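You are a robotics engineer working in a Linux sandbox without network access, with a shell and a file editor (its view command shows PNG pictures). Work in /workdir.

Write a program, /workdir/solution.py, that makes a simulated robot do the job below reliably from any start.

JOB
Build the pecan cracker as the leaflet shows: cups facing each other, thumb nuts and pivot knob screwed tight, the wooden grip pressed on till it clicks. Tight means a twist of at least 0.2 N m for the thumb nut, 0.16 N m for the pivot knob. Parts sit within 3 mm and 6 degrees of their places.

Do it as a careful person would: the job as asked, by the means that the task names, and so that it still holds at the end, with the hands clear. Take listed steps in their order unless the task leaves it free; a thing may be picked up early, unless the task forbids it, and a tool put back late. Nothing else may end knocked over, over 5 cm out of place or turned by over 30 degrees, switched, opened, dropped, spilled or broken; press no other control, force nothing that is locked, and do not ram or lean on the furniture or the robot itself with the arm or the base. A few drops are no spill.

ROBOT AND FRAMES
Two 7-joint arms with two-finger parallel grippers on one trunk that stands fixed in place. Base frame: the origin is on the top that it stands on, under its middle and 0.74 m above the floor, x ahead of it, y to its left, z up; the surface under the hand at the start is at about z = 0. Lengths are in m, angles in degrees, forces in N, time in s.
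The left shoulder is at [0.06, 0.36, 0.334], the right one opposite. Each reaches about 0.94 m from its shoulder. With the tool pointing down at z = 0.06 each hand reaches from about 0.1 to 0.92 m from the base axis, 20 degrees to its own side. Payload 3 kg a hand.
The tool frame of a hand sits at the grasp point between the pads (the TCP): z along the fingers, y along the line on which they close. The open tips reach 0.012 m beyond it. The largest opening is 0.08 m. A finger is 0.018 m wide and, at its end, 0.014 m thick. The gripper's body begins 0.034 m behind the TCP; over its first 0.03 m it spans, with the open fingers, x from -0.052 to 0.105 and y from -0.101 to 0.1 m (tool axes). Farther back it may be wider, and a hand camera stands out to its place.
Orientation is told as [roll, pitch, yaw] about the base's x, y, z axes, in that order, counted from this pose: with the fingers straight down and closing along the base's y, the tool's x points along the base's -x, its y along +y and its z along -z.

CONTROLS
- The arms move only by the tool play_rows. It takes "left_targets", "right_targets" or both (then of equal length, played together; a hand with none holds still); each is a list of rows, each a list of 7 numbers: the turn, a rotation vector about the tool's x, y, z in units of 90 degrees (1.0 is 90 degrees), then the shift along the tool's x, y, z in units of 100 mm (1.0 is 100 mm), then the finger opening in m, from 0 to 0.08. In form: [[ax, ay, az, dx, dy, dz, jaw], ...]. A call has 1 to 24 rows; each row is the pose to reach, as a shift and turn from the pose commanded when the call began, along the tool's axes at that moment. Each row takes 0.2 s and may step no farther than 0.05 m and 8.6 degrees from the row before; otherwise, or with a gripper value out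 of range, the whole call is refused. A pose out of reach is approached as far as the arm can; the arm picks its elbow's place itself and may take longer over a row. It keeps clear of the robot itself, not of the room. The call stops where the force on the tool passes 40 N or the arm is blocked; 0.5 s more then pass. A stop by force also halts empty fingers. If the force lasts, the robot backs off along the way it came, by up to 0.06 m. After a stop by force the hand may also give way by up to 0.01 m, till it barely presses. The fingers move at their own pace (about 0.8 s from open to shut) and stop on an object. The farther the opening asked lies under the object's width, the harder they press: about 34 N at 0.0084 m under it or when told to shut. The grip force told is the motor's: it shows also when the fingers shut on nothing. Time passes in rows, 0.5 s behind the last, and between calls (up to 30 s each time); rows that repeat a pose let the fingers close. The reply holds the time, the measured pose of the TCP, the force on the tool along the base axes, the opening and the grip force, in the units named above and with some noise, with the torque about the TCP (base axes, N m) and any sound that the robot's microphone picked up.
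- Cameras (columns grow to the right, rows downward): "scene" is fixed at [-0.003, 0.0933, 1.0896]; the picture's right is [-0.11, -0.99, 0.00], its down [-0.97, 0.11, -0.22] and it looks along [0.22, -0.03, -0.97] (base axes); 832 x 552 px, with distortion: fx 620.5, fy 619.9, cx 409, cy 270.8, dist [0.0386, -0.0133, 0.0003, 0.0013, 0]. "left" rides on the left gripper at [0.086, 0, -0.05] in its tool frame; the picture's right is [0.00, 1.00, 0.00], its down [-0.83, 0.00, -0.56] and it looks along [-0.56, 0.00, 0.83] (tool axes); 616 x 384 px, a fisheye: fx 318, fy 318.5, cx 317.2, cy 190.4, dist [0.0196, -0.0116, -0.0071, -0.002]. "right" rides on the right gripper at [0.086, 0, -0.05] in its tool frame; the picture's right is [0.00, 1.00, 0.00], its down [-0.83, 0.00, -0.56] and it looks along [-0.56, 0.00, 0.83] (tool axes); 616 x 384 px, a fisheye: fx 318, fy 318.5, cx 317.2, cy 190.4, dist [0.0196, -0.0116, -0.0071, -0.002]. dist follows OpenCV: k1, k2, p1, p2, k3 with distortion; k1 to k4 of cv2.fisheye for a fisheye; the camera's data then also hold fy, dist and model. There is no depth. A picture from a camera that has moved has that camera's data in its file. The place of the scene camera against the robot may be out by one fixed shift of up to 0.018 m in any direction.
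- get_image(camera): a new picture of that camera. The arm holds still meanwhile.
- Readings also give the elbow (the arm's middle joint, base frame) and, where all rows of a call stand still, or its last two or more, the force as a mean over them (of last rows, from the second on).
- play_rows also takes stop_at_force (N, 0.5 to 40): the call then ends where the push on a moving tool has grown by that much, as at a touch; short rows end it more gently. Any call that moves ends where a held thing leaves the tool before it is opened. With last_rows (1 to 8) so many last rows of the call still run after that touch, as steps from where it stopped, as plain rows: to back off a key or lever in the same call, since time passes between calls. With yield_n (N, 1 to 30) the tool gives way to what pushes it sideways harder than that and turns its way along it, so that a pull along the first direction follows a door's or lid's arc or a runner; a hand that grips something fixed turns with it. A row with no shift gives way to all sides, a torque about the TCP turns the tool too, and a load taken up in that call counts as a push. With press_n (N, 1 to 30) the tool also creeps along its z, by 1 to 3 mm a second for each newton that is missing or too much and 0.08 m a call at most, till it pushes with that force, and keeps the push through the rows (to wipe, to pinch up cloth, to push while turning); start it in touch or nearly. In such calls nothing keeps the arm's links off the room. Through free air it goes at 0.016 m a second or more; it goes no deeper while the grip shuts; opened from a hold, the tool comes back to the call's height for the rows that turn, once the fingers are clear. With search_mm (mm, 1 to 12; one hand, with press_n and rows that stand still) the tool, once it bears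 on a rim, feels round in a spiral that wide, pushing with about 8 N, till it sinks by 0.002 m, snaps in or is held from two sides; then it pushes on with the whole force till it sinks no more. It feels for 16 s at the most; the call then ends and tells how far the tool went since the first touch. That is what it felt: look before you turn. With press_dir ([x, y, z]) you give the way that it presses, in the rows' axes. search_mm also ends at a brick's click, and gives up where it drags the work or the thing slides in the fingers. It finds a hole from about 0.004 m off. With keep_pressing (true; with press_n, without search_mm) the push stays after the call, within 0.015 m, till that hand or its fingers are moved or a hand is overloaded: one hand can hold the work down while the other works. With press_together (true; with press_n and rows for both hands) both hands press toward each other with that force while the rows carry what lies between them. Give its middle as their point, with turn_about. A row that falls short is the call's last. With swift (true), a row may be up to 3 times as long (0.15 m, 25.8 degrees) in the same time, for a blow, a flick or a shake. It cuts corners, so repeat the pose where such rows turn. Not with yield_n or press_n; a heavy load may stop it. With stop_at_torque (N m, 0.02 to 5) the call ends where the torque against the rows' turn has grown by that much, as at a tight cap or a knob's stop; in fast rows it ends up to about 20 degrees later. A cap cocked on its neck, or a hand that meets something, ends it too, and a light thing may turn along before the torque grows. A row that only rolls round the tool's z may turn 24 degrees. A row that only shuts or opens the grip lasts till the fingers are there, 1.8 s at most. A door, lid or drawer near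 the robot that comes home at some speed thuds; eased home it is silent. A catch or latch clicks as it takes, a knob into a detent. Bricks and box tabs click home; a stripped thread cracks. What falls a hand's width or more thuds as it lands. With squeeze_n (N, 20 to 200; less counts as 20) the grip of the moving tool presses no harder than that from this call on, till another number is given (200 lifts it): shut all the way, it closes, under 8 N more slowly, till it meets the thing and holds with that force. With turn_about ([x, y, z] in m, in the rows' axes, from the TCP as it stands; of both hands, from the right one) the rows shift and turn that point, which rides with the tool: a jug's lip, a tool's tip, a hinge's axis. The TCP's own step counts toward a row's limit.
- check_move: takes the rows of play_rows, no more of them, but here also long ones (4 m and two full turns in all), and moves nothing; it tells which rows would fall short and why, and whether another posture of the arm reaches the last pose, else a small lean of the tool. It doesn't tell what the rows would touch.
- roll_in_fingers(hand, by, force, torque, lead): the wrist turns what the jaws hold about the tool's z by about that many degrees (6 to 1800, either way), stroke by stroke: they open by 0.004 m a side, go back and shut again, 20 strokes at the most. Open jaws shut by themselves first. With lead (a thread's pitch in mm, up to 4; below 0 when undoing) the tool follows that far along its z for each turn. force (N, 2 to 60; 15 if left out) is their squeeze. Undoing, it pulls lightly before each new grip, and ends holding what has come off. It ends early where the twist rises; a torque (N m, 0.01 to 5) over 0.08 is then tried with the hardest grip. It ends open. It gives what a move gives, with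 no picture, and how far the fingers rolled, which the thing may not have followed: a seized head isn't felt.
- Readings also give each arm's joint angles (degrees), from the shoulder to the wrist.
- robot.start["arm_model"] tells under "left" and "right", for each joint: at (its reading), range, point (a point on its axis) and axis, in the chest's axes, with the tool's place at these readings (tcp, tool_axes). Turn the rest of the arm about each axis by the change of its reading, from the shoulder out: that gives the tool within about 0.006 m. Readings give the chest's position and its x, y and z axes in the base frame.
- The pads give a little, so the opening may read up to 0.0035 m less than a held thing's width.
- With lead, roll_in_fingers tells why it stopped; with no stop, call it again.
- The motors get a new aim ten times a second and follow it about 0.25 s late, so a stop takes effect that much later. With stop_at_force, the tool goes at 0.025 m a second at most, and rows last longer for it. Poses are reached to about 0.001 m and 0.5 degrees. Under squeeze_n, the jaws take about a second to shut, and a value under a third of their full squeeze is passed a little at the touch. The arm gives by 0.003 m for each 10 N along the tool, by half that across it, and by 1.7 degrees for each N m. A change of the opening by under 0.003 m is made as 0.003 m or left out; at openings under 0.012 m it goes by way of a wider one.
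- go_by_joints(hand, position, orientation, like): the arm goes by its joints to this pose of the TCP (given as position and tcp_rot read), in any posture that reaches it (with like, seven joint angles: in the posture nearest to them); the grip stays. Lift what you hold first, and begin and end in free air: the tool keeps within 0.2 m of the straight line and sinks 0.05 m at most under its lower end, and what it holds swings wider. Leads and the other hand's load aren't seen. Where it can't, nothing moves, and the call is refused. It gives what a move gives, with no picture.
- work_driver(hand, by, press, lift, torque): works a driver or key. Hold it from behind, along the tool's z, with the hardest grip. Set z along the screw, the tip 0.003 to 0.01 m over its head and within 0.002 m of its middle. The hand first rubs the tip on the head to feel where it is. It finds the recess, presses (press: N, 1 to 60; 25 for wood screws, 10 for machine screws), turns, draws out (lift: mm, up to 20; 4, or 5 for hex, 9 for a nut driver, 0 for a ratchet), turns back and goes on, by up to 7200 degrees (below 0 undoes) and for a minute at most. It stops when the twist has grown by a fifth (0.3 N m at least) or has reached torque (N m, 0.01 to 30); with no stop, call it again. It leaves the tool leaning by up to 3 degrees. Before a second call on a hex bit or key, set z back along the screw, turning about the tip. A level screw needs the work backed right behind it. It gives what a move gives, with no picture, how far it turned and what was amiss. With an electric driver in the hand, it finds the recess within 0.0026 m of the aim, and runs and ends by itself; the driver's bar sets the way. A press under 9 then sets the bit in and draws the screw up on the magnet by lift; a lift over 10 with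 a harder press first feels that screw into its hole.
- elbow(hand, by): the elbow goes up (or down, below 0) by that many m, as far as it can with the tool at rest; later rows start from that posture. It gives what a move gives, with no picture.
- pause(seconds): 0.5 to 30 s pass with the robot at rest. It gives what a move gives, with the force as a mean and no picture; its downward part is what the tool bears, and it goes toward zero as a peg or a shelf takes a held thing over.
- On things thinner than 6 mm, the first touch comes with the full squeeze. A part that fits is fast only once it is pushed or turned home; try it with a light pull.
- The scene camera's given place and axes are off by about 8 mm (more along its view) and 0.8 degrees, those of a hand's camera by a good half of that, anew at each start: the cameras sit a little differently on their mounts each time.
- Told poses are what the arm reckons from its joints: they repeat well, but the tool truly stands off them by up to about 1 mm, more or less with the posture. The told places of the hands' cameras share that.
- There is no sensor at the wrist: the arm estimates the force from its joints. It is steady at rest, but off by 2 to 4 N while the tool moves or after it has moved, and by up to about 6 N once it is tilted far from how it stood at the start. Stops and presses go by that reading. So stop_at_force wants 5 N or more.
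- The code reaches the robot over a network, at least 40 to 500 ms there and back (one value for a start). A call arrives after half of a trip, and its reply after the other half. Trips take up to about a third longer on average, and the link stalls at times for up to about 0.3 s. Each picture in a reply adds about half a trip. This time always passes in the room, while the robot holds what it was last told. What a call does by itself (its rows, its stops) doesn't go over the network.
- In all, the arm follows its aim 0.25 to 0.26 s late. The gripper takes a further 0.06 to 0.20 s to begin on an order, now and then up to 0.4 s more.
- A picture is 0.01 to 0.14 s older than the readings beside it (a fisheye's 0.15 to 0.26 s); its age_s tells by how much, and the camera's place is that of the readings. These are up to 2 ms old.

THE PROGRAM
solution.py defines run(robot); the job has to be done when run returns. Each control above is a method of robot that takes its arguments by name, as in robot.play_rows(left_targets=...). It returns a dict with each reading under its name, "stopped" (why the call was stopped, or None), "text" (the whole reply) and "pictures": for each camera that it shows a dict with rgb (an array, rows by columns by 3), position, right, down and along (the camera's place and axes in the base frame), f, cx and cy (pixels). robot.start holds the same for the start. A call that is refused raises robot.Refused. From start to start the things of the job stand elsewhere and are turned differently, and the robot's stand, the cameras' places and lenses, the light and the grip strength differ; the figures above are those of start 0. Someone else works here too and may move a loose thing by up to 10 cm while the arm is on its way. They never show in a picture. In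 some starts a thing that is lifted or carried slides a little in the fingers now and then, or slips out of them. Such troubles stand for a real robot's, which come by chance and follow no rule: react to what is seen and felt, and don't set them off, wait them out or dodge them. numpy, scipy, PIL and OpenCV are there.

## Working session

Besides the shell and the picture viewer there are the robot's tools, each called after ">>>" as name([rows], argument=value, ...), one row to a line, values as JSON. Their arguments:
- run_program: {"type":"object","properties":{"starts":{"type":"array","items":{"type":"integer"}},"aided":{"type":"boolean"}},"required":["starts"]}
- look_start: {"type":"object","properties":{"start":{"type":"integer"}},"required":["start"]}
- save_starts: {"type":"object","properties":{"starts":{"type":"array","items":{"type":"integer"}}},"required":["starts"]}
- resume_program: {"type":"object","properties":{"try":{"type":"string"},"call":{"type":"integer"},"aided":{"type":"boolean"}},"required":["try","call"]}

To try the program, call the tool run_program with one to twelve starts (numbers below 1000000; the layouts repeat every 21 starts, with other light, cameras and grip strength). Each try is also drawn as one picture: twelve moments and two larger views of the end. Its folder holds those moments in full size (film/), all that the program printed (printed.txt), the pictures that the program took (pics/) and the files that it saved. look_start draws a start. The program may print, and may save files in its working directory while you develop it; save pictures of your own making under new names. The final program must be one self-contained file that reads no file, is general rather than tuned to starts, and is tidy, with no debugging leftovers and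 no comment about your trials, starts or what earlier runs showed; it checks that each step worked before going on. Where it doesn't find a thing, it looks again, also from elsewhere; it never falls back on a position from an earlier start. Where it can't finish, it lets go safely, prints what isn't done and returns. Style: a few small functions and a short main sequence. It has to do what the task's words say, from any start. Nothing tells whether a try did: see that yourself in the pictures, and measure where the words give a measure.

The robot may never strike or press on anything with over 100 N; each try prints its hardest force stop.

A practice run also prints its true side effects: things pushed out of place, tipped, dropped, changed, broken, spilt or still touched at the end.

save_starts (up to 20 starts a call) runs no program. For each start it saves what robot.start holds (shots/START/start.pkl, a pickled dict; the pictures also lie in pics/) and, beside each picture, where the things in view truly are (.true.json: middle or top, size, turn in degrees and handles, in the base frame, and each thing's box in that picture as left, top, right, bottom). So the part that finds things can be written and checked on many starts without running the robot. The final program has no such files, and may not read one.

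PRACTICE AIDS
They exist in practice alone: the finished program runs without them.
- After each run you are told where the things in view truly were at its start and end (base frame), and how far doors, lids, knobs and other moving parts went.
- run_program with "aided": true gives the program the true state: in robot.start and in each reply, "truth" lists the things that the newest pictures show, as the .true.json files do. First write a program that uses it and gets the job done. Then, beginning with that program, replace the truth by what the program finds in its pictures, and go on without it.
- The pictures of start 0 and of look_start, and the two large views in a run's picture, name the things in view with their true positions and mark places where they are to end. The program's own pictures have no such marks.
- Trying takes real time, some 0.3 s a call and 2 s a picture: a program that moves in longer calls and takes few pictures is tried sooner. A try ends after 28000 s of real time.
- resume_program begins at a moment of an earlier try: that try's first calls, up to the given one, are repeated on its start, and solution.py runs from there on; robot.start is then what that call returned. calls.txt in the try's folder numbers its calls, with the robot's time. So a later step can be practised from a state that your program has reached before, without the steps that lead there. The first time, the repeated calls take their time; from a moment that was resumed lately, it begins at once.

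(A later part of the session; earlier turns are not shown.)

View /workdir/tmp/a.png

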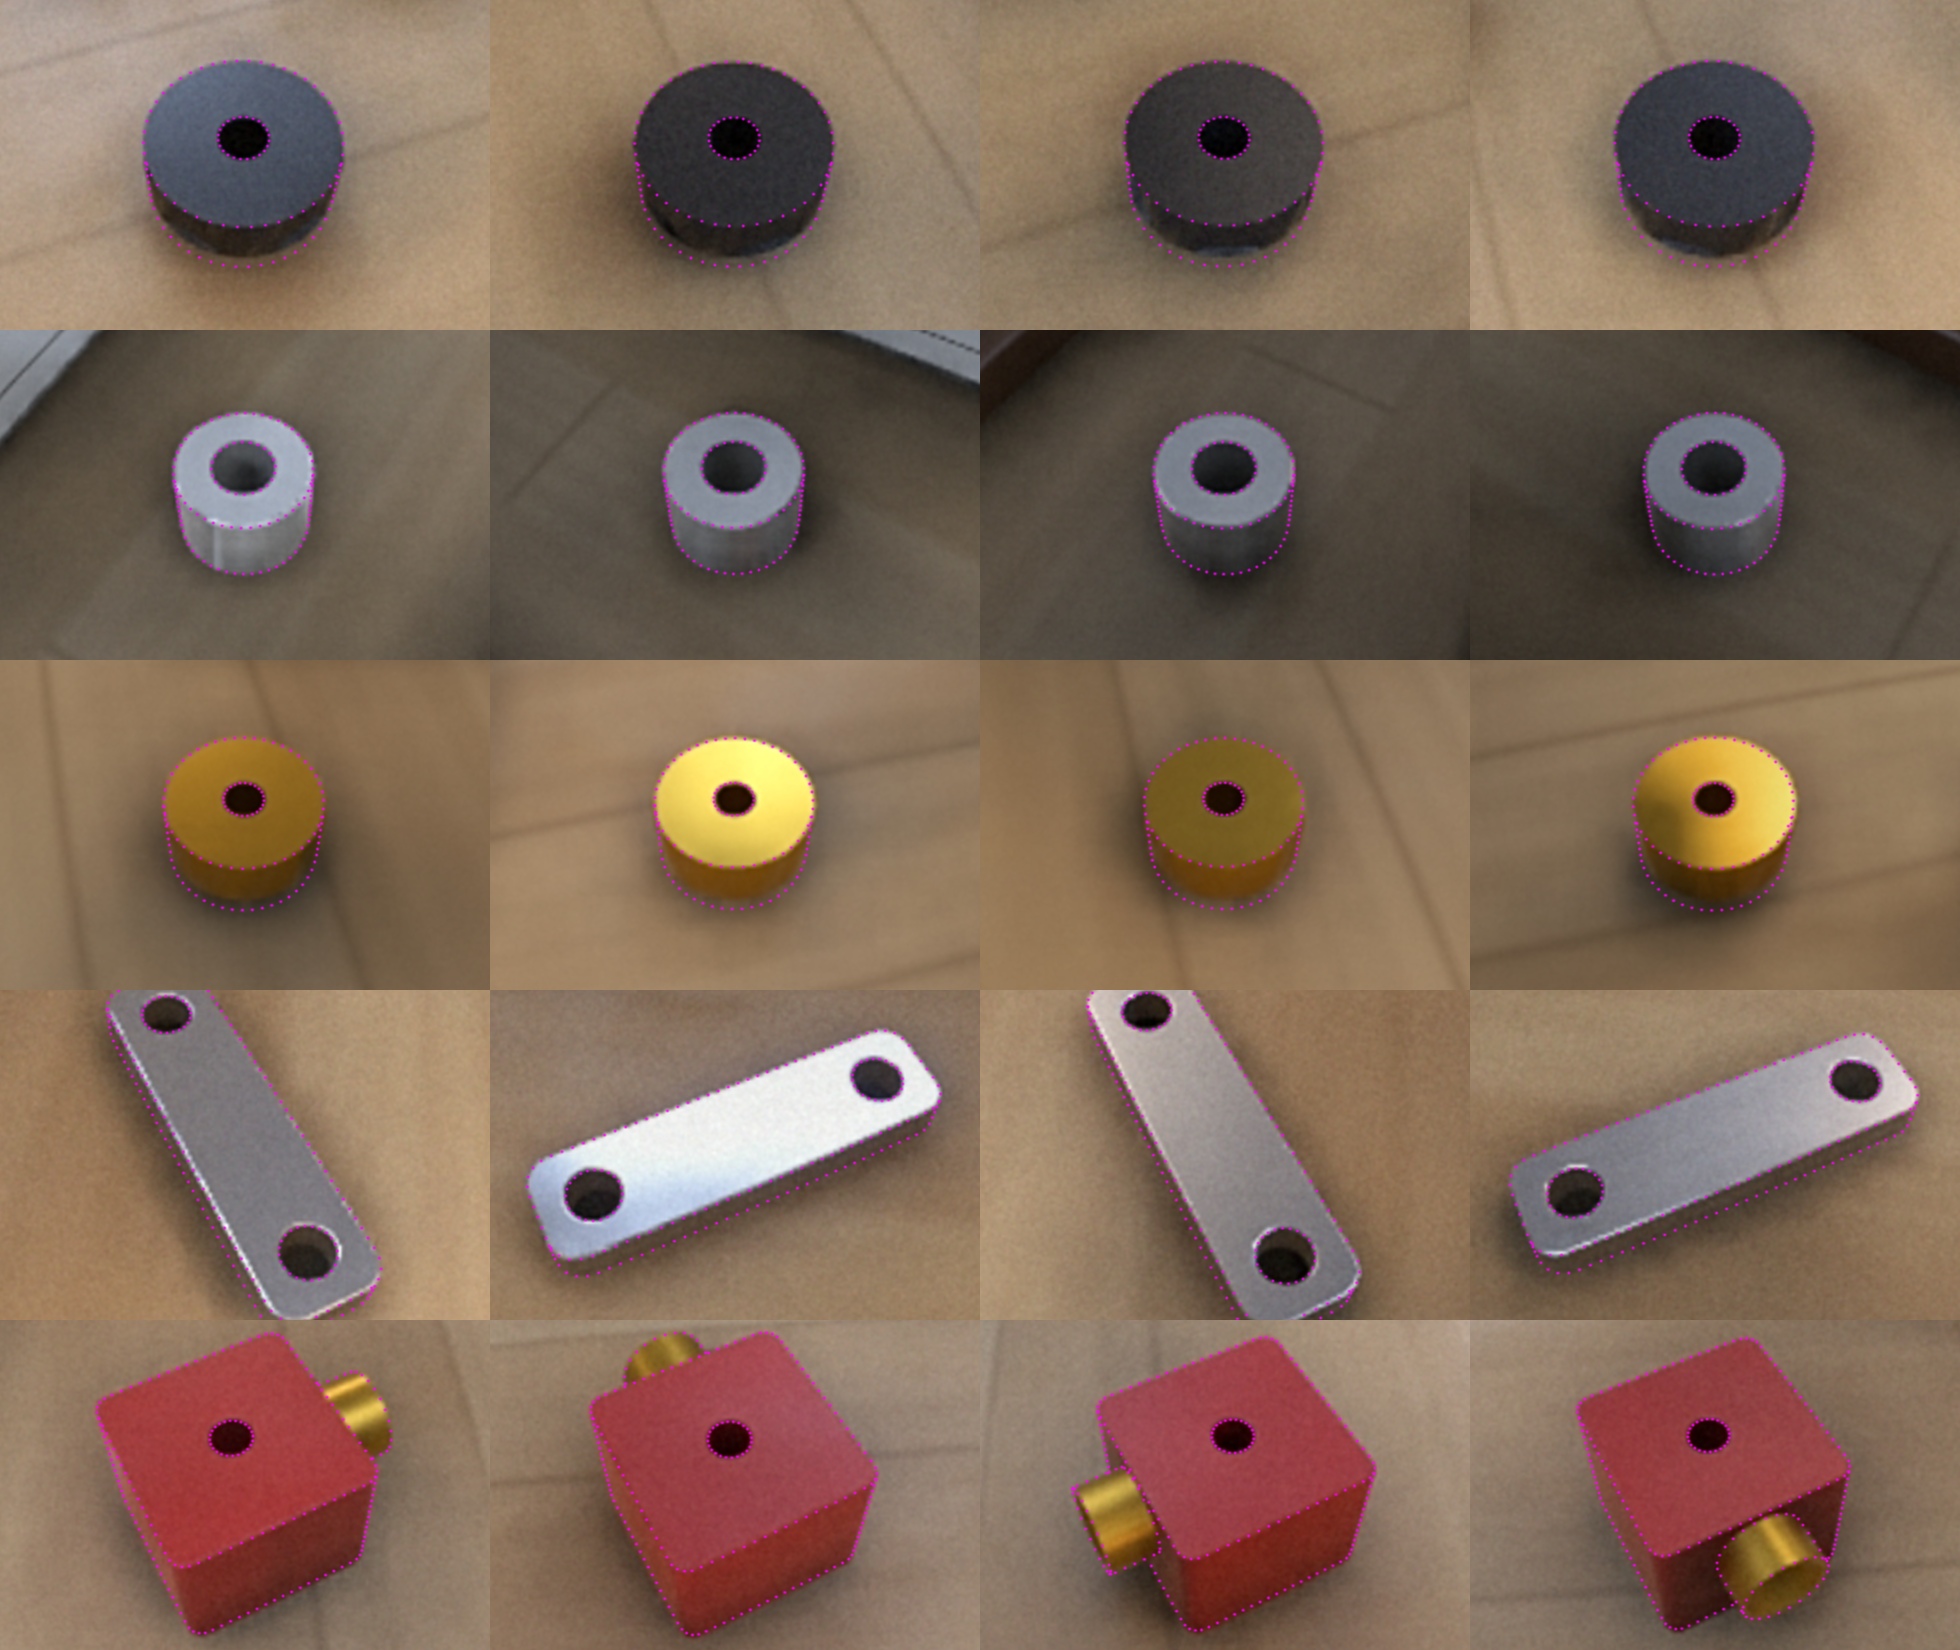

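```bash
cd /workdir && ls -la . src dev tmp runs shots | head -150 && cat src/a_geometry.py
```

```text
.:
total 40
drwxr-xr-x  9 agent agent 4096 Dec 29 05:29 .
drwxr-xr-x 22 root  root  4096 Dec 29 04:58 ..
drwxr-xr-x  2 agent agent 4096 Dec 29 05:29 dev
drwxr-xr-x  2 agent agent 4096 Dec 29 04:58 pics
drwxr-xr-x  9 agent agent 4096 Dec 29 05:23 runs
drwxr-xr-x 23 agent agent 4096 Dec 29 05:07 shots
-rw-r--r--  1 agent agent 3896 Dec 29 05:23 solution.py
drwxr-xr-x  2 agent agent 4096 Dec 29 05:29 src
drwxr-xr-x  3 agent agent 4096 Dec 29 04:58 start0
drwxr-xr-x  2 agent agent 4096 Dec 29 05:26 tmp

dev:
total 76
drwxr-xr-x 2 agent agent 4096 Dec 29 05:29 .
drwxr-xr-x 9 agent agent 4096 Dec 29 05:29 ..
-rw-r--r-- 1 agent agent  892 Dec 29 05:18 ba0.py
-rw-r--r-- 1 agent agent  823 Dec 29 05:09 cam0.py
-rw-r--r-- 1 agent agent  504 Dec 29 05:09 e1.py
-rw-r--r-- 1 agent agent  617 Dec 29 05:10 e2.py
-rw-r--r-- 1 agent agent 1674 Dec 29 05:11 e3.py
-rw-r--r-- 1 agent agent 1589 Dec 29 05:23 e4.py
-rw-r--r-- 1 agent agent 7608 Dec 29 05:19 geo.py
-rw-r--r-- 1 agent agent 2307 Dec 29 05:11 lib0.py
-rw-r--r-- 1 agent agent 1013 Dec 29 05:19 mb.py
-rw-r--r-- 1 agent agent 1804 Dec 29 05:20 mb2.py
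-rw-r--r-- 1 agent agent 1014 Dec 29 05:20 mp.py
-rw-r--r-- 1 agent agent 2014 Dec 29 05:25 mp2.py
-rw-r--r-- 1 agent agent 3155 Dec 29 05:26 mp3.py
-rw-r--r-- 1 agent agent 1109 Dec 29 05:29 mp4.py
-rw-r--r-- 1 agent agent  696 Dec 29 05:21 mr.py
-rw-r--r-- 1 agent agent 1479 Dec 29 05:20 tri.py

runs:
total 36
drwxr-xr-x 9 agent agent 4096 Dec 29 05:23 .
drwxr-xr-x 9 agent agent 4096 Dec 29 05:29 ..
drwxr-xr-x 3 agent agent 4096 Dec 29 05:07 002_start1
drwxr-xr-x 4 agent agent 4096 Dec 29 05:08 004_start0
drwxr-xr-x 4 agent agent 4096 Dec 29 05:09 005_start0
drwxr-xr-x 4 agent agent 4096 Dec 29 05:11 006_start0
drwxr-xr-x 4 agent agent 4096 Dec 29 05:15 007_start0
drwxr-xr-x 4 agent agent 4096 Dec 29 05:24 008_start6
drwxr-xr-x 4 agent agent 4096 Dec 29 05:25 008_start7

shots:
total 92
drwxr-xr-x 23 agent agent 4096 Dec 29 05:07 .
drwxr-xr-x  9 agent agent 4096 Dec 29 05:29 ..
drwxr-xr-x  3 agent agent 4096 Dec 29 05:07 0
drwxr-xr-x  3 agent agent 4096 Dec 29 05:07 1
drwxr-xr-x  3 agent agent 4096 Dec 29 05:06 10
drwxr-xr-x  3 agent agent 4096 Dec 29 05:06 11
drwxr-xr-x  3 agent agent 4096 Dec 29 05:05 12
drwxr-xr-x  3 agent agent 4096 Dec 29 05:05 13
drwxr-xr-x  3 agent agent 4096 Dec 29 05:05 14
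drwxr-xr-x  3 agent agent 4096 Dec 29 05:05 15
drwxr-xr-x  3 agent agent 4096 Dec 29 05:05 16
drwxr-xr-x  3 agent agent 4096 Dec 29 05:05 17
drwxr-xr-x  3 agent agent 4096 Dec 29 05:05 18
drwxr-xr-x  3 agent agent 4096 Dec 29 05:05 19
drwxr-xr-x  3 agent agent 4096 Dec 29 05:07 2
drwxr-xr-x  3 agent agent 4096 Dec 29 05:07 20
drwxr-xr-x  3 agent agent 4096 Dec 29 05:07 3
drwxr-xr-x  3 agent agent 4096 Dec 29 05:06 4
drwxr-xr-x  3 agent agent 4096 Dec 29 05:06 5
drwxr-xr-x  3 agent agent 4096 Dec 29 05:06 6
drwxr-xr-x  3 agent agent 4096 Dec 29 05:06 7
drwxr-xr-x  3 agent agent 4096 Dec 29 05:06 8
drwxr-xr-x  3 agent agent 4096 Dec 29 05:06 9

src:
total 16
drwxr-xr-x 2 agent agent 4096 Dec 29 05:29 .
drwxr-xr-x 9 agent agent 4096 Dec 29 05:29 ..
-rw-r--r-- 1 agent agent 6731 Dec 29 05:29 a_geometry.py

tmp:
total 7996
drwxr-xr-x 2 agent agent    4096 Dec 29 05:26 .
drwxr-xr-x 9 agent agent    4096 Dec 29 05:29 ..
-rw-r--r-- 1 agent agent 3038693 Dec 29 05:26 a.png
-rw-r--r-- 1 agent agent 3369987 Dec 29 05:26 b.png
-rw-r--r-- 1 agent agent     484 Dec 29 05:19 b0.pkl
-rw-r--r-- 1 agent agent    1682 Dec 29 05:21 b1.pkl
-rw-r--r-- 1 agent agent     637 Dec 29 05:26 fix.pkl
-rw-r--r-- 1 agent agent 1005202 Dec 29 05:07 m0.jpg
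-rw-r--r-- 1 agent agent  748628 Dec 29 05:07 m1.jpg
"""Builds the pecan cracker.

The hand cameras are calibrated on the cracker's base, and the parts are found by fitting their solid models to
the pictures. Each part is then fetched by whichever arm reaches it, fitted in the leaflet's order and checked.
Models are written in mm; poses are 4 x 4 matrices in m.
"""
from dataclasses import dataclass, field

import cv2
import numpy as np
from scipy.spatial.transform import Rotation

MM = 1e-3
inv, norm = np.linalg.inv, np.linalg.norm


class Trouble(Exception):
    """A step did not work out; it may be tried again."""


# ---------------------------------------------------------------- geometry

def pose(point=(0, 0, 0), axes=np.eye(3)):
    T = np.eye(4)
    T[:3, :3], T[:3, 3] = axes, point
    return T


def shift(x=0, y=0, z=0):
    return pose(np.array([x, y, z]) * MM)


def turn(axes, degrees):
    return pose(axes=Rotation.from_euler(axes, degrees, degrees=True).as_matrix())


def nudge(v):
    """The pose of a small shift (m) and rotation vector (rad)."""
    return pose(v[:3], Rotation.from_rotvec(v[3:6]).as_matrix())


def apply(T, points):
    return np.asarray(points) @ T[:3, :3].T + T[:3, 3]


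def unit(v):
    return v / (norm(v, axis=-1, keepdims=True) + 1e-12)


def angle(T):
    return np.degrees(Rotation.from_matrix(T[:3, :3]).magnitude())


def heading(T):
    return np.degrees(np.arctan2(T[1, 0] - T[0, 1], T[0, 0] + T[1, 1]))


DOWN = turn('y', 180)


def hand_pose(point, yaw=0, tilt=0):
    """A tool pose with the fingers down; a positive tilt leans the hand away from its camera."""
    return pose(point) @ turn('z', yaw) @ turn('y', tilt) @ DOWN


def circle(x, y, d):
    a = np.radians(np.arange(0, 360, 15))
    return np.c_[x + d / 2 * np.cos(a), y + d / 2 * np.sin(a)]


def rectangle(x, y, w, h, r=0):
    corners = np.array([(1, 1), (-1, 1), (-1, -1), (1, -1)])[:, None] * (w / 2 - r, h / 2 - r)
    a = np.radians(np.arange(4)[:, None] * 90 + np.linspace(0, 90, 5 if r else 1))
    return (corners + r * np.stack([np.cos(a), np.sin(a)], -1)).reshape(-1, 2) + (x, y)


def level(outline, z):
    return np.c_[outline, np.full(len(outline), z)] * MM


def box(x, y, w, h, z0, z1, r=0):
    """A solid is a stack of rings of corner points."""
    return np.stack([level(rectangle(x, y, w, h, r), z) for z in (z0, z1)])


def lathe(x, y, *profile):
    return np.stack([level(circle(x, y, d), z) for z, d in profile])


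def rod(x, y, d, z0, z1):
    return lathe(x, y, (z0, d), (z1, d))


def pin(x, y, d, z0, z1, chamfer, tip):
    return lathe(x, y, (z0, d), (z1 - chamfer, d), (z1, tip))


def face_normals(solid):
    """Outward normals by band and side, with the end faces as the first and the last band."""
    sides = unit(np.cross(np.roll(solid[:-1], -1, 1) - solid[:-1], solid[1:] - solid[:-1]))
    ends = [unit(np.cross(ring - ring[0], np.roll(ring, -1, 0) - ring[0]).sum(0)) for ring in solid[[0, -1]]]
    return np.concatenate([-ends[0] + 0 * sides[:1], sides, ends[1] + 0 * sides[:1]])


class Model:
    """Convex solids and the rims of their holes, with points sampled along all edges."""

    def __init__(self, solids, rims=(), spacing=2 * MM):
        self.solids, self.rims, self.planes = solids, rims, []
        edges = []
        for number, solid in enumerate(solids):
            n = face_normals(solid)
            normals = np.vstack([n[0, :1], n[1:-1].reshape(-1, 3), n[-1, :1]])
            self.planes.append((normals, (solid.reshape(-1, 3) @ normals.T).max(0)))
            edges += [(solid, np.roll(solid, -1, 1), n[:-1], n[1:], number),
                      (solid[:-1], solid[1:], np.roll(n[1:-1], 1, 1), n[1:-1], number)]
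        for rim, normal in rims:
            n = 0 * rim + normal
            edges.append((rim, np.roll(rim, -1, 0), n, n, -1))
        a, b, n1, n2 = (np.concatenate([e[k].reshape(-1, 3) for e in edges]) for k in range(4))
        owner = np.concatenate([np.full(e[0].size // 3, e[4]) for e in edges])
        length = norm(b - a, axis=1)
        count = np.maximum(1, np.round(length / spacing)).astype(int)
        i = np.repeat(np.arange(len(a)), count)
        along = np.concatenate([(np.arange(k) + 0.5) / k for k in count])
        self.points, self.tangents = a[i] + (b - a)[i] * along[:, None], unit(b - a)[i]
        self.n1, self.n2, self.owner, self.length = n1[i], n2[i], owner[i], (length / count)[i]
        self.sharp = ((self.n1 * self.n2).sum(1) < 0.6) | (self.owner < 0)
        inward = np.array([unit(s.mean((0, 1)) - p) for p, s in
                           zip(self.points, (solids[k] for k in self.owner))])
        lift = unit(self.n1 + self.n2)
        axis = np.array([unit(solids[k][-1].mean(0) - solids[k][0].mean(0)) for k in self.owner])
        rise = np.sign((inward * axis).sum(1))[:, None] * axis
        sideways = unit(lift - (lift * axis).sum(1)[:, None] * axis)
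        self.probes = self.points + 0.3 * MM * np.where(self.owner[:, None] < 0, lift, sideways + rise)

    def hides(self, points, eye, owner=-1):
        """Which of the points lie in a solid, or behind one as seen from the eye."""
        hidden = np.zeros(len(points), bool)
        for number, (normals, offsets) in enumerate(self.planes):
            here, there = points @ normals.T - offsets, eye @ normals.T - offsets
            t = here / (here - there + 1e-12)
            enter = np.where(here > 0, np.where(there < 0, t, 2), 0).max(1)
            leave = np.where((here <= 0) & (there > 0), t, 1).min(1)
            hidden |= (enter < leave) & (owner != number)
        return hidden

    def visible(self, eye):
        """The indices of the points on outlines and sharp edges that the eye sees."""
        front1, front2 = (((eye - self.points) * n).sum(1) > 0 for n in (self.n1, self.n2))
        i = np.flatnonzero((front1 != front2) | (front1 & self.sharp))
        return i[~self.hides(self.probes[i], eye, self.owner[i])]


def skin(solids, spacing):
    """Points spread over the solids' surfaces."""
    quads = []
    for solid in solids:
        closed = np.concatenate([0 * solid[:1] + solid[0].mean(0), solid, 0 * solid[:1] + solid[-1].mean(0)])
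        turned = np.roll(closed, -1, 1)
        quads += list(np.stack([closed[:-1], turned[:-1], closed[1:], turned[1:]], 2).reshape(-1, 4, 3))
    points = []
    for a, b, c, d in quads:
        u, v = (np.linspace(0, 1, 2 + int(max(norm(e), norm(f)) / spacing))
                for e, f in ((b - a, d - c), (c - a, d - b)))
        u, v = u[:, None, None], v[None, :, None]
        points.append(((a + (b - a) * u) * (1 - v) + (c + (d - c) * u) * v).reshape(-1, 3))
    points = np.vstack(points)
    return points[np.unique(np.round(points / (0.7 * spacing)), axis=0, return_index=True)[1]]
```

```bash
cd /workdir && cat dev/geo.py && cat dev/lib0.py && cat dev/mp2.py
```

```text
import numpy as np, cv2
from scipy.spatial.transform import Rotation as Rot
MM=1e-3
def pose(p=(0,0,0), R=np.eye(3)):
    T=np.eye(4); T[:3,:3]=R; T[:3,3]=p; return T
def turn(axis,deg): return pose(R=Rot.from_euler(axis,deg,degrees=True).as_matrix())
def nudge(v): return pose(v[:3],Rot.from_rotvec(v[3:6]).as_matrix())
def apply(T,P): return np.asarray(P)@T[:3,:3].T+T[:3,3]
inv=np.linalg.inv
def unit(v): return v/(np.linalg.norm(v,axis=-1,keepdims=True)+1e-12)
def circle(x,y,d,n=24):
    a=np.arange(n)*2*np.pi/n
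    return np.c_[x+d/2*np.cos(a),y+d/2*np.sin(a)]
def rectangle(x,y,w,h,r=0):
    s=np.array([(1,1),(-1,1),(-1,-1),(1,-1)])
    if not r: return s*(w/2,h/2)+(x,y)
    a=np.radians(np.arange(4)[:,None]*90+np.linspace(0,90,5))
    return (s[:,None]*(w/2-r,h/2-r)+r*np.stack([np.cos(a),np.sin(a)],-1)).reshape(-1,2)+(x,y)
def level(outline,z): return np.c_[outline,np.full(len(outline),z)]*MM
def prism(outline,z0,z1,top=None): return np.stack([level(outline,z0),level(outline if top is None else top,z1)])
def box(x,y,w,h,z0,z1,r=0): return prism(rectangle(x,y,w,h,r),z0,z1)
def rod(x,y,d,z0,z1,d1=None): return prism(circle(x,y,d),z0,z1,circle(x,y,d1 or d))
def faces(s):
    lo,hi=s; c=s.mean((0,1)); up=unit(hi.mean(0)-lo.mean(0))
    cap=unit(np.cross(lo[len(lo)//3]-lo[0],lo[2*len(lo)//3]-lo[0])); cap=cap*np.sign(cap@up)
    n=unit(np.cross(np.roll(lo,-1,0)-lo,hi-lo)); n*=np.sign(((lo-c)*n).sum(1))[:,None]
    N=np.vstack([n,-cap,cap]); return N,(N*np.vstack([lo,lo[0],hi[0]])).sum(1)
def blocked(P,eye,planes,owner=-1):
    out=np.zeros(len(P),bool)
    for k,(N,d) in enumerate(planes):
        a=P@N.T-d; b=eye@N.T-d
        with np.errstate(divide='ignore',invalid='ignore'): t=a/(a-b)
        enter=np.where(a>0,np.where(b<0,t,2),0).max(1); leave=np.where((a<=0)&(b>0),t,1).min(1)
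        out|=(enter<leave)&(owner!=k)
    return out
class Model:
    def __init__(s,solids,marks=(),spacing=0.002,counts=None):
        s.solids=solids; s.planes=[faces(x) for x in solids]; rows=[]; s.counts=[]; s.owner=[]
        def add(a,b,n1,n2,off,own):
            k=counts[len(s.counts)] if counts else max(1,round(np.linalg.norm(b-a)/spacing)); s.counts.append(k)
            for t in (np.arange(k)+.5)/k: rows.append((a+(b-a)*t,unit(b-a),n1,n2,off)); s.owner.append(own)
        for j,(x,(N,_)) in enumerate(zip(solids,s.planes)):
            n=x.shape[1]
            for i in range(n):
                for k in (0,1): add(x[k,i],x[k,(i+1)%n],N[i],N[n+k],N[i]-N[n+k],j)
                add(x[0,i],x[1,i],N[i-1 if i else n-1],N[i],N[i-1 if i else n-1]+N[i],j)
        for j,m in enumerate(marks):
            up=np.array([0,0,1.])
            for a,b in zip(m,np.roll(m,-1,0)): add(a,b,up,-up,up,len(solids)+j)
        s.p,s.t,s.n1,s.n2,off=np.array(rows).transpose(1,0,2); s.probe=s.p+unit(off)*4e-4
        s.crease=(s.n1*s.n2).sum(1)<0.6; s.owner=np.array(s.owner)
    def visible(s,eye):
        d=eye-s.p; f1=(d*s.n1).sum(1)>0; f2=(d*s.n2).sum(1)>0
        i=np.flatnonzero((f1!=f2)|(f1&s.crease))
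        return i[~blocked(s.probe[i],eye,s.planes,s.owner[i])]
class View:
    def __init__(s,pic,fix=np.eye(4)):
        s.pic=pic; s.told=pose(pic['position'],Rot.from_matrix(np.c_[pic['right'],pic['down'],pic['along']]).as_matrix())
        s.T=s.told@fix; s.im=cv2.GaussianBlur(pic['rgb'].astype(np.float32),(0,0),0.6); s.h,s.w=s.im.shape[:2]
    def pixels(s,Q):
        pic=s.pic; x,y,z=Q[...,0],Q[...,1],Q[...,2]; k=pic['dist']
        if pic['model']=='fisheye':
            r=np.hypot(x,y)+1e-12; t=np.minimum(np.arctan2(r,z),1.3); t2=t*t
            g=t*(1+t2*(k[0]+t2*(k[1]+t2*(k[2]+t2*k[3]))))/r; u,v=x*g,y*g
        else:
            a,b=x/z,y/z; r2=a*a+b*b; g=1+r2*(k[0]+r2*(k[1]+r2*k[4]))
            u=a*g+2*k[2]*a*b+k[3]*(r2+2*a*a); v=b*g+k[2]*(r2+2*b*b)+2*k[3]*a*b
        return np.stack([pic['cx']+pic['f']*u,pic['cy']+pic['fy']*v],-1)
    def sample(s,uv):
        uv=uv.astype(np.float32); sh=uv.shape[:-1]; uv=uv.reshape(sh[0],-1,2)
        return cv2.remap(s.im,uv[...,0],uv[...,1],cv2.INTER_CUBIC,borderMode=cv2.BORDER_REPLICATE).reshape(*sh,3)
    def inside(s,uv,m=3): return (uv[...,0]>m)&(uv[...,0]<s.w-m)&(uv[...,1]>m)&(uv[...,1]<s.h-m)
def match(view,model,C,reach,mask=None):
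    i=model.visible(inv(C)[:3,3]); uv=view.pixels(apply(C,model.p[i]))
    ok=view.inside(uv)
    if mask is not None: ok&=mask(uv)
    i,uv=i[ok],uv[ok]
    if not len(i): return i,uv,uv,np.zeros(0)
    t=unit(view.pixels(apply(C,model.p[i]+model.t[i]*1e-4))-uv); n=t[:,::-1]*(1,-1)
    o=np.arange(-reach-1,reach+1.1,0.5)
    prof=sum(view.sample(uv[:,None]+n[:,None]*o[:,None]+t[:,None]*k) for k in (-1,0,1))/3
    g=np.linalg.norm(prof[:,2:]-prof[:,:-2],axis=-1); o=o[1:-1]
    peak=(g[:,1:-1]>=g[:,:-2])&(g[:,1:-1]>g[:,2:])
    sc=peak*np.minimum(g[:,1:-1],25)*np.exp(-0.5*(o[1:-1]/(0.7*reach))**2)
    j=sc.argmax(1)+1; r=np.arange(len(i)); a,b,c=g[r,j-1],g[r,j],g[r,j+1]
    d=o[j]+0.25*np.clip((a-c)/(a-2*b+c-1e-9),-1,1)
    w=np.clip((b-2.5)/8,0,1)*peak[r,j-1]
    return i,uv+n*d[:,None],n,w
def draw(view,model,C,s=2,crop=None,m=None):
    im=cv2.resize(view.pic['rgb'][:,:,::-1],None,fx=s,fy=s,interpolation=cv2.INTER_CUBIC)
    i=model.visible(inv(C)[:3,3]); uv=view.pixels(apply(C,model.p[i]))
    for u in (uv+.5)*s-.5: cv2.circle(im,(int(u[0]*16),int(u[1]*16)),12,(255,0,255),-1,cv2.LINE_AA,4)
    if crop:
        c=((uv.max(0)+uv.min(0))/2*s).astype(int); im=cv2.getRectSubPix(im,crop,(float(c[0]),float(c[1])))
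    return im[::-1,::-1]
def measure(views,build,D,free,T0,fix,fitfix,reaches,posefree=(0,1,5),per_view=0,verbose=True):
    """offline: dims + pose + hand-eye"""
    D=dict(D); names=list(free)
    x=np.r_[np.zeros(6),fix,[D[n]*MM for n in names],np.zeros(3*len(views))]
    sig=np.r_[[0.02 if k in posefree else 1e-7 for k in range(3)],[0.2 if k in posefree else 1e-7 for k in range(3,6)],[0.01 if fitfix else 1e-7]*3,[0.02 if fitfix else 1e-7]*3,[0.004]*len(names),[per_view or 1e-7]*(3*len(views))]
    x0=x.copy(); nd=12+len(names)
    def dims(x): return {**D,**{n:v/MM for n,v in zip(names,x[12:nd])}}
    def Cs(x): return [inv(pose(x[nd+3*k:nd+3*k+3])@v.told@nudge(x[6:12]))@T0@nudge(x[:6]) for k,v in enumerate(views)]
    for reach in reaches:
        M=Model(*build(dims(x)))
        ms=[match(v,M,C,reach,mask=lambda uv:~((uv[:,1]>268)&(abs(uv[:,0]-317)>95))) for v,C in zip(views,Cs(x))]
        def res(x,P): return np.concatenate([((v.pixels(apply(C,P[i]))-uv)*n).sum(1) for v,C,(i,uv,n,w) in zip(views,Cs(x),ms)])
        w0=np.concatenate([m[3] for m in ms]); xs=x.copy(); dP=[]
        for k in range(12,nd):
            y=x.copy(); y[k]+=1e-5; dP.append((Model(*build(dims(y)),counts=M.counts).p-M.p)/1e-5)
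        dP=np.array(dP).reshape(len(names),*M.p.shape)
        f=lambda y:res(y,M.p+np.tensordot(y[12:nd]-xs[12:nd],dP,1))
        r0=f(x); J=np.array([(f(x+np.eye(len(x))[k]*1e-6)-r0)/1e-6 if sig[k]>1e-6 else r0*0 for k in range(len(x))]).T
        for it in range(6):
            r=r0+J@(x-xs); w=w0/(1+(r/(0.25*reach))**2)**2*0.3
            H=J.T@(J*w[:,None])+np.diag(sig**-2.); x=x-np.linalg.solve(H,J.T@(w*r)+(x-x0)/sig**2)
    r=r0+J@(x-xs); sd=np.sqrt(np.diag(inv(H)))
    if verbose:
        print('rms',np.sqrt((w*r*r).sum()/w.sum()).round(3),'inl',((abs(r)<1)&(w0>0)).mean().round(2),'pose',(x[:3]*1e3).round(2),np.degrees(x[3:6]).round(2),'fix',(x[6:9]*1e3).round(2),np.degrees(x[9:12]).round(3))
        print(' '.join(f'{n}={v*1e3:.2f}({s*1e3:.2f})' for n,v,s in zip(names,x[12:],sd[12:])))
        if per_view: print((x[nd:].reshape(-1,3)*1e3).round(2).T)
    return dims(x),T0@nudge(x[:6]),x[6:12],Cs(x)
import numpy as np, cv2, pickle, os, time
from scipy.spatial.transform import Rotation as Rot
R0 = np.diag([-1., 1., -1.])
def rpy(r=0,p=0,y=0): return Rot.from_euler('xyz',[r,p,y],degrees=True).as_matrix()@R0
class Arm:
    def __init__(s, robot, side):
        s.robot, s.side = robot, side
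        s.read(robot.start); s.cp, s.cR = s.p.copy(), s.R.copy(); s.jaw=0.08
    def read(s, r):
        s.r=r
        s.p=np.array(r[s.side+'_position']); s.R=rpy(*r[s.side+'_tcp_rot']); s.q=np.array(r[s.side+'_joint angles'])
        s.f=np.array(r[s.side+'_contact_force']); s.w=r[s.side+'_width']; s.tq=np.array(r[s.side+'_wrist_torque'])
        return r
    def rows(s, poses, **kw):
        rows=[]
        for p,R in poses:
            rows.append([*(Rot.from_matrix(s.cR.T@R).as_rotvec(degrees=True)/90), *(s.cR.T@(p-s.cp)*10), s.jaw])
        r=s.read(s.robot.play_rows(**{s.side+'_targets':[[float(v) for v in r] for r in rows]}, **kw))
        if r['stopped'] or kw or np.linalg.norm(s.p-poses[-1][0])>0.004: s.cp,s.cR=s.p.copy(),s.R.copy()
        else: s.cp,s.cR=poses[-1]
        return r
    def go(s, p=None, R=None, step=0.04, ang=7, jaw=None, hold=0, **kw):
        if jaw is not None: s.jaw=jaw
        p=s.cp if p is None else np.array(p,float); R=s.cR if R is None else R
        rv=Rot.from_matrix(R@s.cR.T).as_rotvec()
        n=max(1,int(np.ceil(max(np.linalg.norm(p-s.cp)/step, np.degrees(np.linalg.norm(rv))/ang))))
        poses=[(s.cp+(p-s.cp)*t, Rot.from_rotvec(rv*t).as_matrix()@s.cR) for t in np.arange(1,n+1)/n]
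        poses+=poses[-1:]*hold
        for i in range(0,len(poses),24):
            r=s.rows(poses[i:i+24],**kw)
            if r['stopped']: print('STOP',r['stopped']); break
        return r
    def pic(s):
        r=s.robot.get_image(camera=s.side); s.pr=r
        return r['pictures'][s.side]
def yaw_of(R):
    return Rot.from_matrix(R@R0).as_euler('xyz',degrees=True)[2]
def goy(a,p,yaw,pitch=0,roll=0,**kw):
    # unwrapped yaw tracking
    y0=getattr(a,'yaw',0.); p0=a.cp.copy(); p=np.array(p,float)
    n=max(1,int(np.ceil(abs(yaw-y0)/150)))
    for i in range(1,n+1):
        r=a.go(p0+(p-p0)*i/n,rpy(roll,pitch,y0+(yaw-y0)*i/n),**kw)
    a.yaw=yaw
    return r
def azim(a,p): return np.degrees(np.arctan2(p[1]-(0.36 if a.side=='left' else -0.36),p[0]-0.06))
import sys;sys.path.insert(0,'dev')
from geo import *
from mb2 import base
import pickle
np.set_printoptions(linewidth=200,suppress=True)
DB=pickle.load(open('tmp/b1.pkl','rb'))[0]
for k in 'bz pz bedz blz sz rz rz2 rz3 ez restz az psz ptz'.split(): DB[k]-=0.1
def cal(P,T):
    V=[View(p) for p in P]; G=[View(p) for p in P]
    for g in G:
        m=cv2.GaussianBlur(((g.im[...,1]-g.im[...,0])>5).astype(np.float32),(0,0),1)*100; g.im=np.dstack([m]*3)
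    top=lambda D:([box(0,0,280,140,21,26)],[])
    _,T,fix,_=measure(G,top,{},[],T,np.zeros(6),True,[24,20,12,12,8,5,3],verbose=False)
    _,T,fix,_=measure(V,base,DB,[],T,fix,True,[5,4,3,2,2],per_view=0.0002)
    return fix
def tp(P,n):
    t=[t for t in P[0]['truth'] if t['name']==n][0]; return pose((*t['centre'][:2],0))@turn('z',t['yaw'])
if __name__=='__main__':
    F={}
    for r in (7,6):
        P=pickle.load(open(f'runs/008_start{r}/views.pkl','rb'))
        for s in('left','right'):
            F[r,s]=cal([p for p in P if p['name']=='base' and p['side']==s],tp(P,'cracker base'))
    P=pickle.load(open('runs/007_start0/views.pkl','rb'))
    F[0,'right']=cal(P[:16],pose((.355,.05,0))@turn('z',-90))
    F[0,'left']=cal(P[52:],pose((.353,.056,0))@turn('z',-92))
    pickle.dump(F,open('tmp/fix.pkl','wb'))
    P=pickle.load(open(f'runs/008_start7/views.pkl','rb'))
    ims=[]
    for i,ex in((22,(0,1,0)),(20,(1,0,0)),(26,(0,1,0)),(30,(1,0,0))):
        v=View(P[i],nudge(F[7,'right'])); T=pose(*P[i]['other'][:2])
        g=np.stack(np.meshgrid(np.arange(-500,500),np.arange(-600,100)),-1)*0.00025
        Q=g[...,:1]*np.array(ex)+g[...,1:]*np.array((0,0,1))
        im=v.sample(v.pixels(apply(inv(v.T)@T,Q))).clip(0,255).astype(np.uint8)[:,:,::-1].copy()
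        for k in range(-15,15):
            c=(0,0,255) if k%5==0 else (0,160,0)
            cv2.line(im,(500+40*k,0),(500+40*k,700),c,1); cv2.line(im,(0,600+40*k),(1000,600+40*k),c,1)
        ims.append(im)
    cv2.imwrite('tmp/a.png',np.vstack([np.hstack(ims[:2]),np.hstack(ims[2:])]))
```

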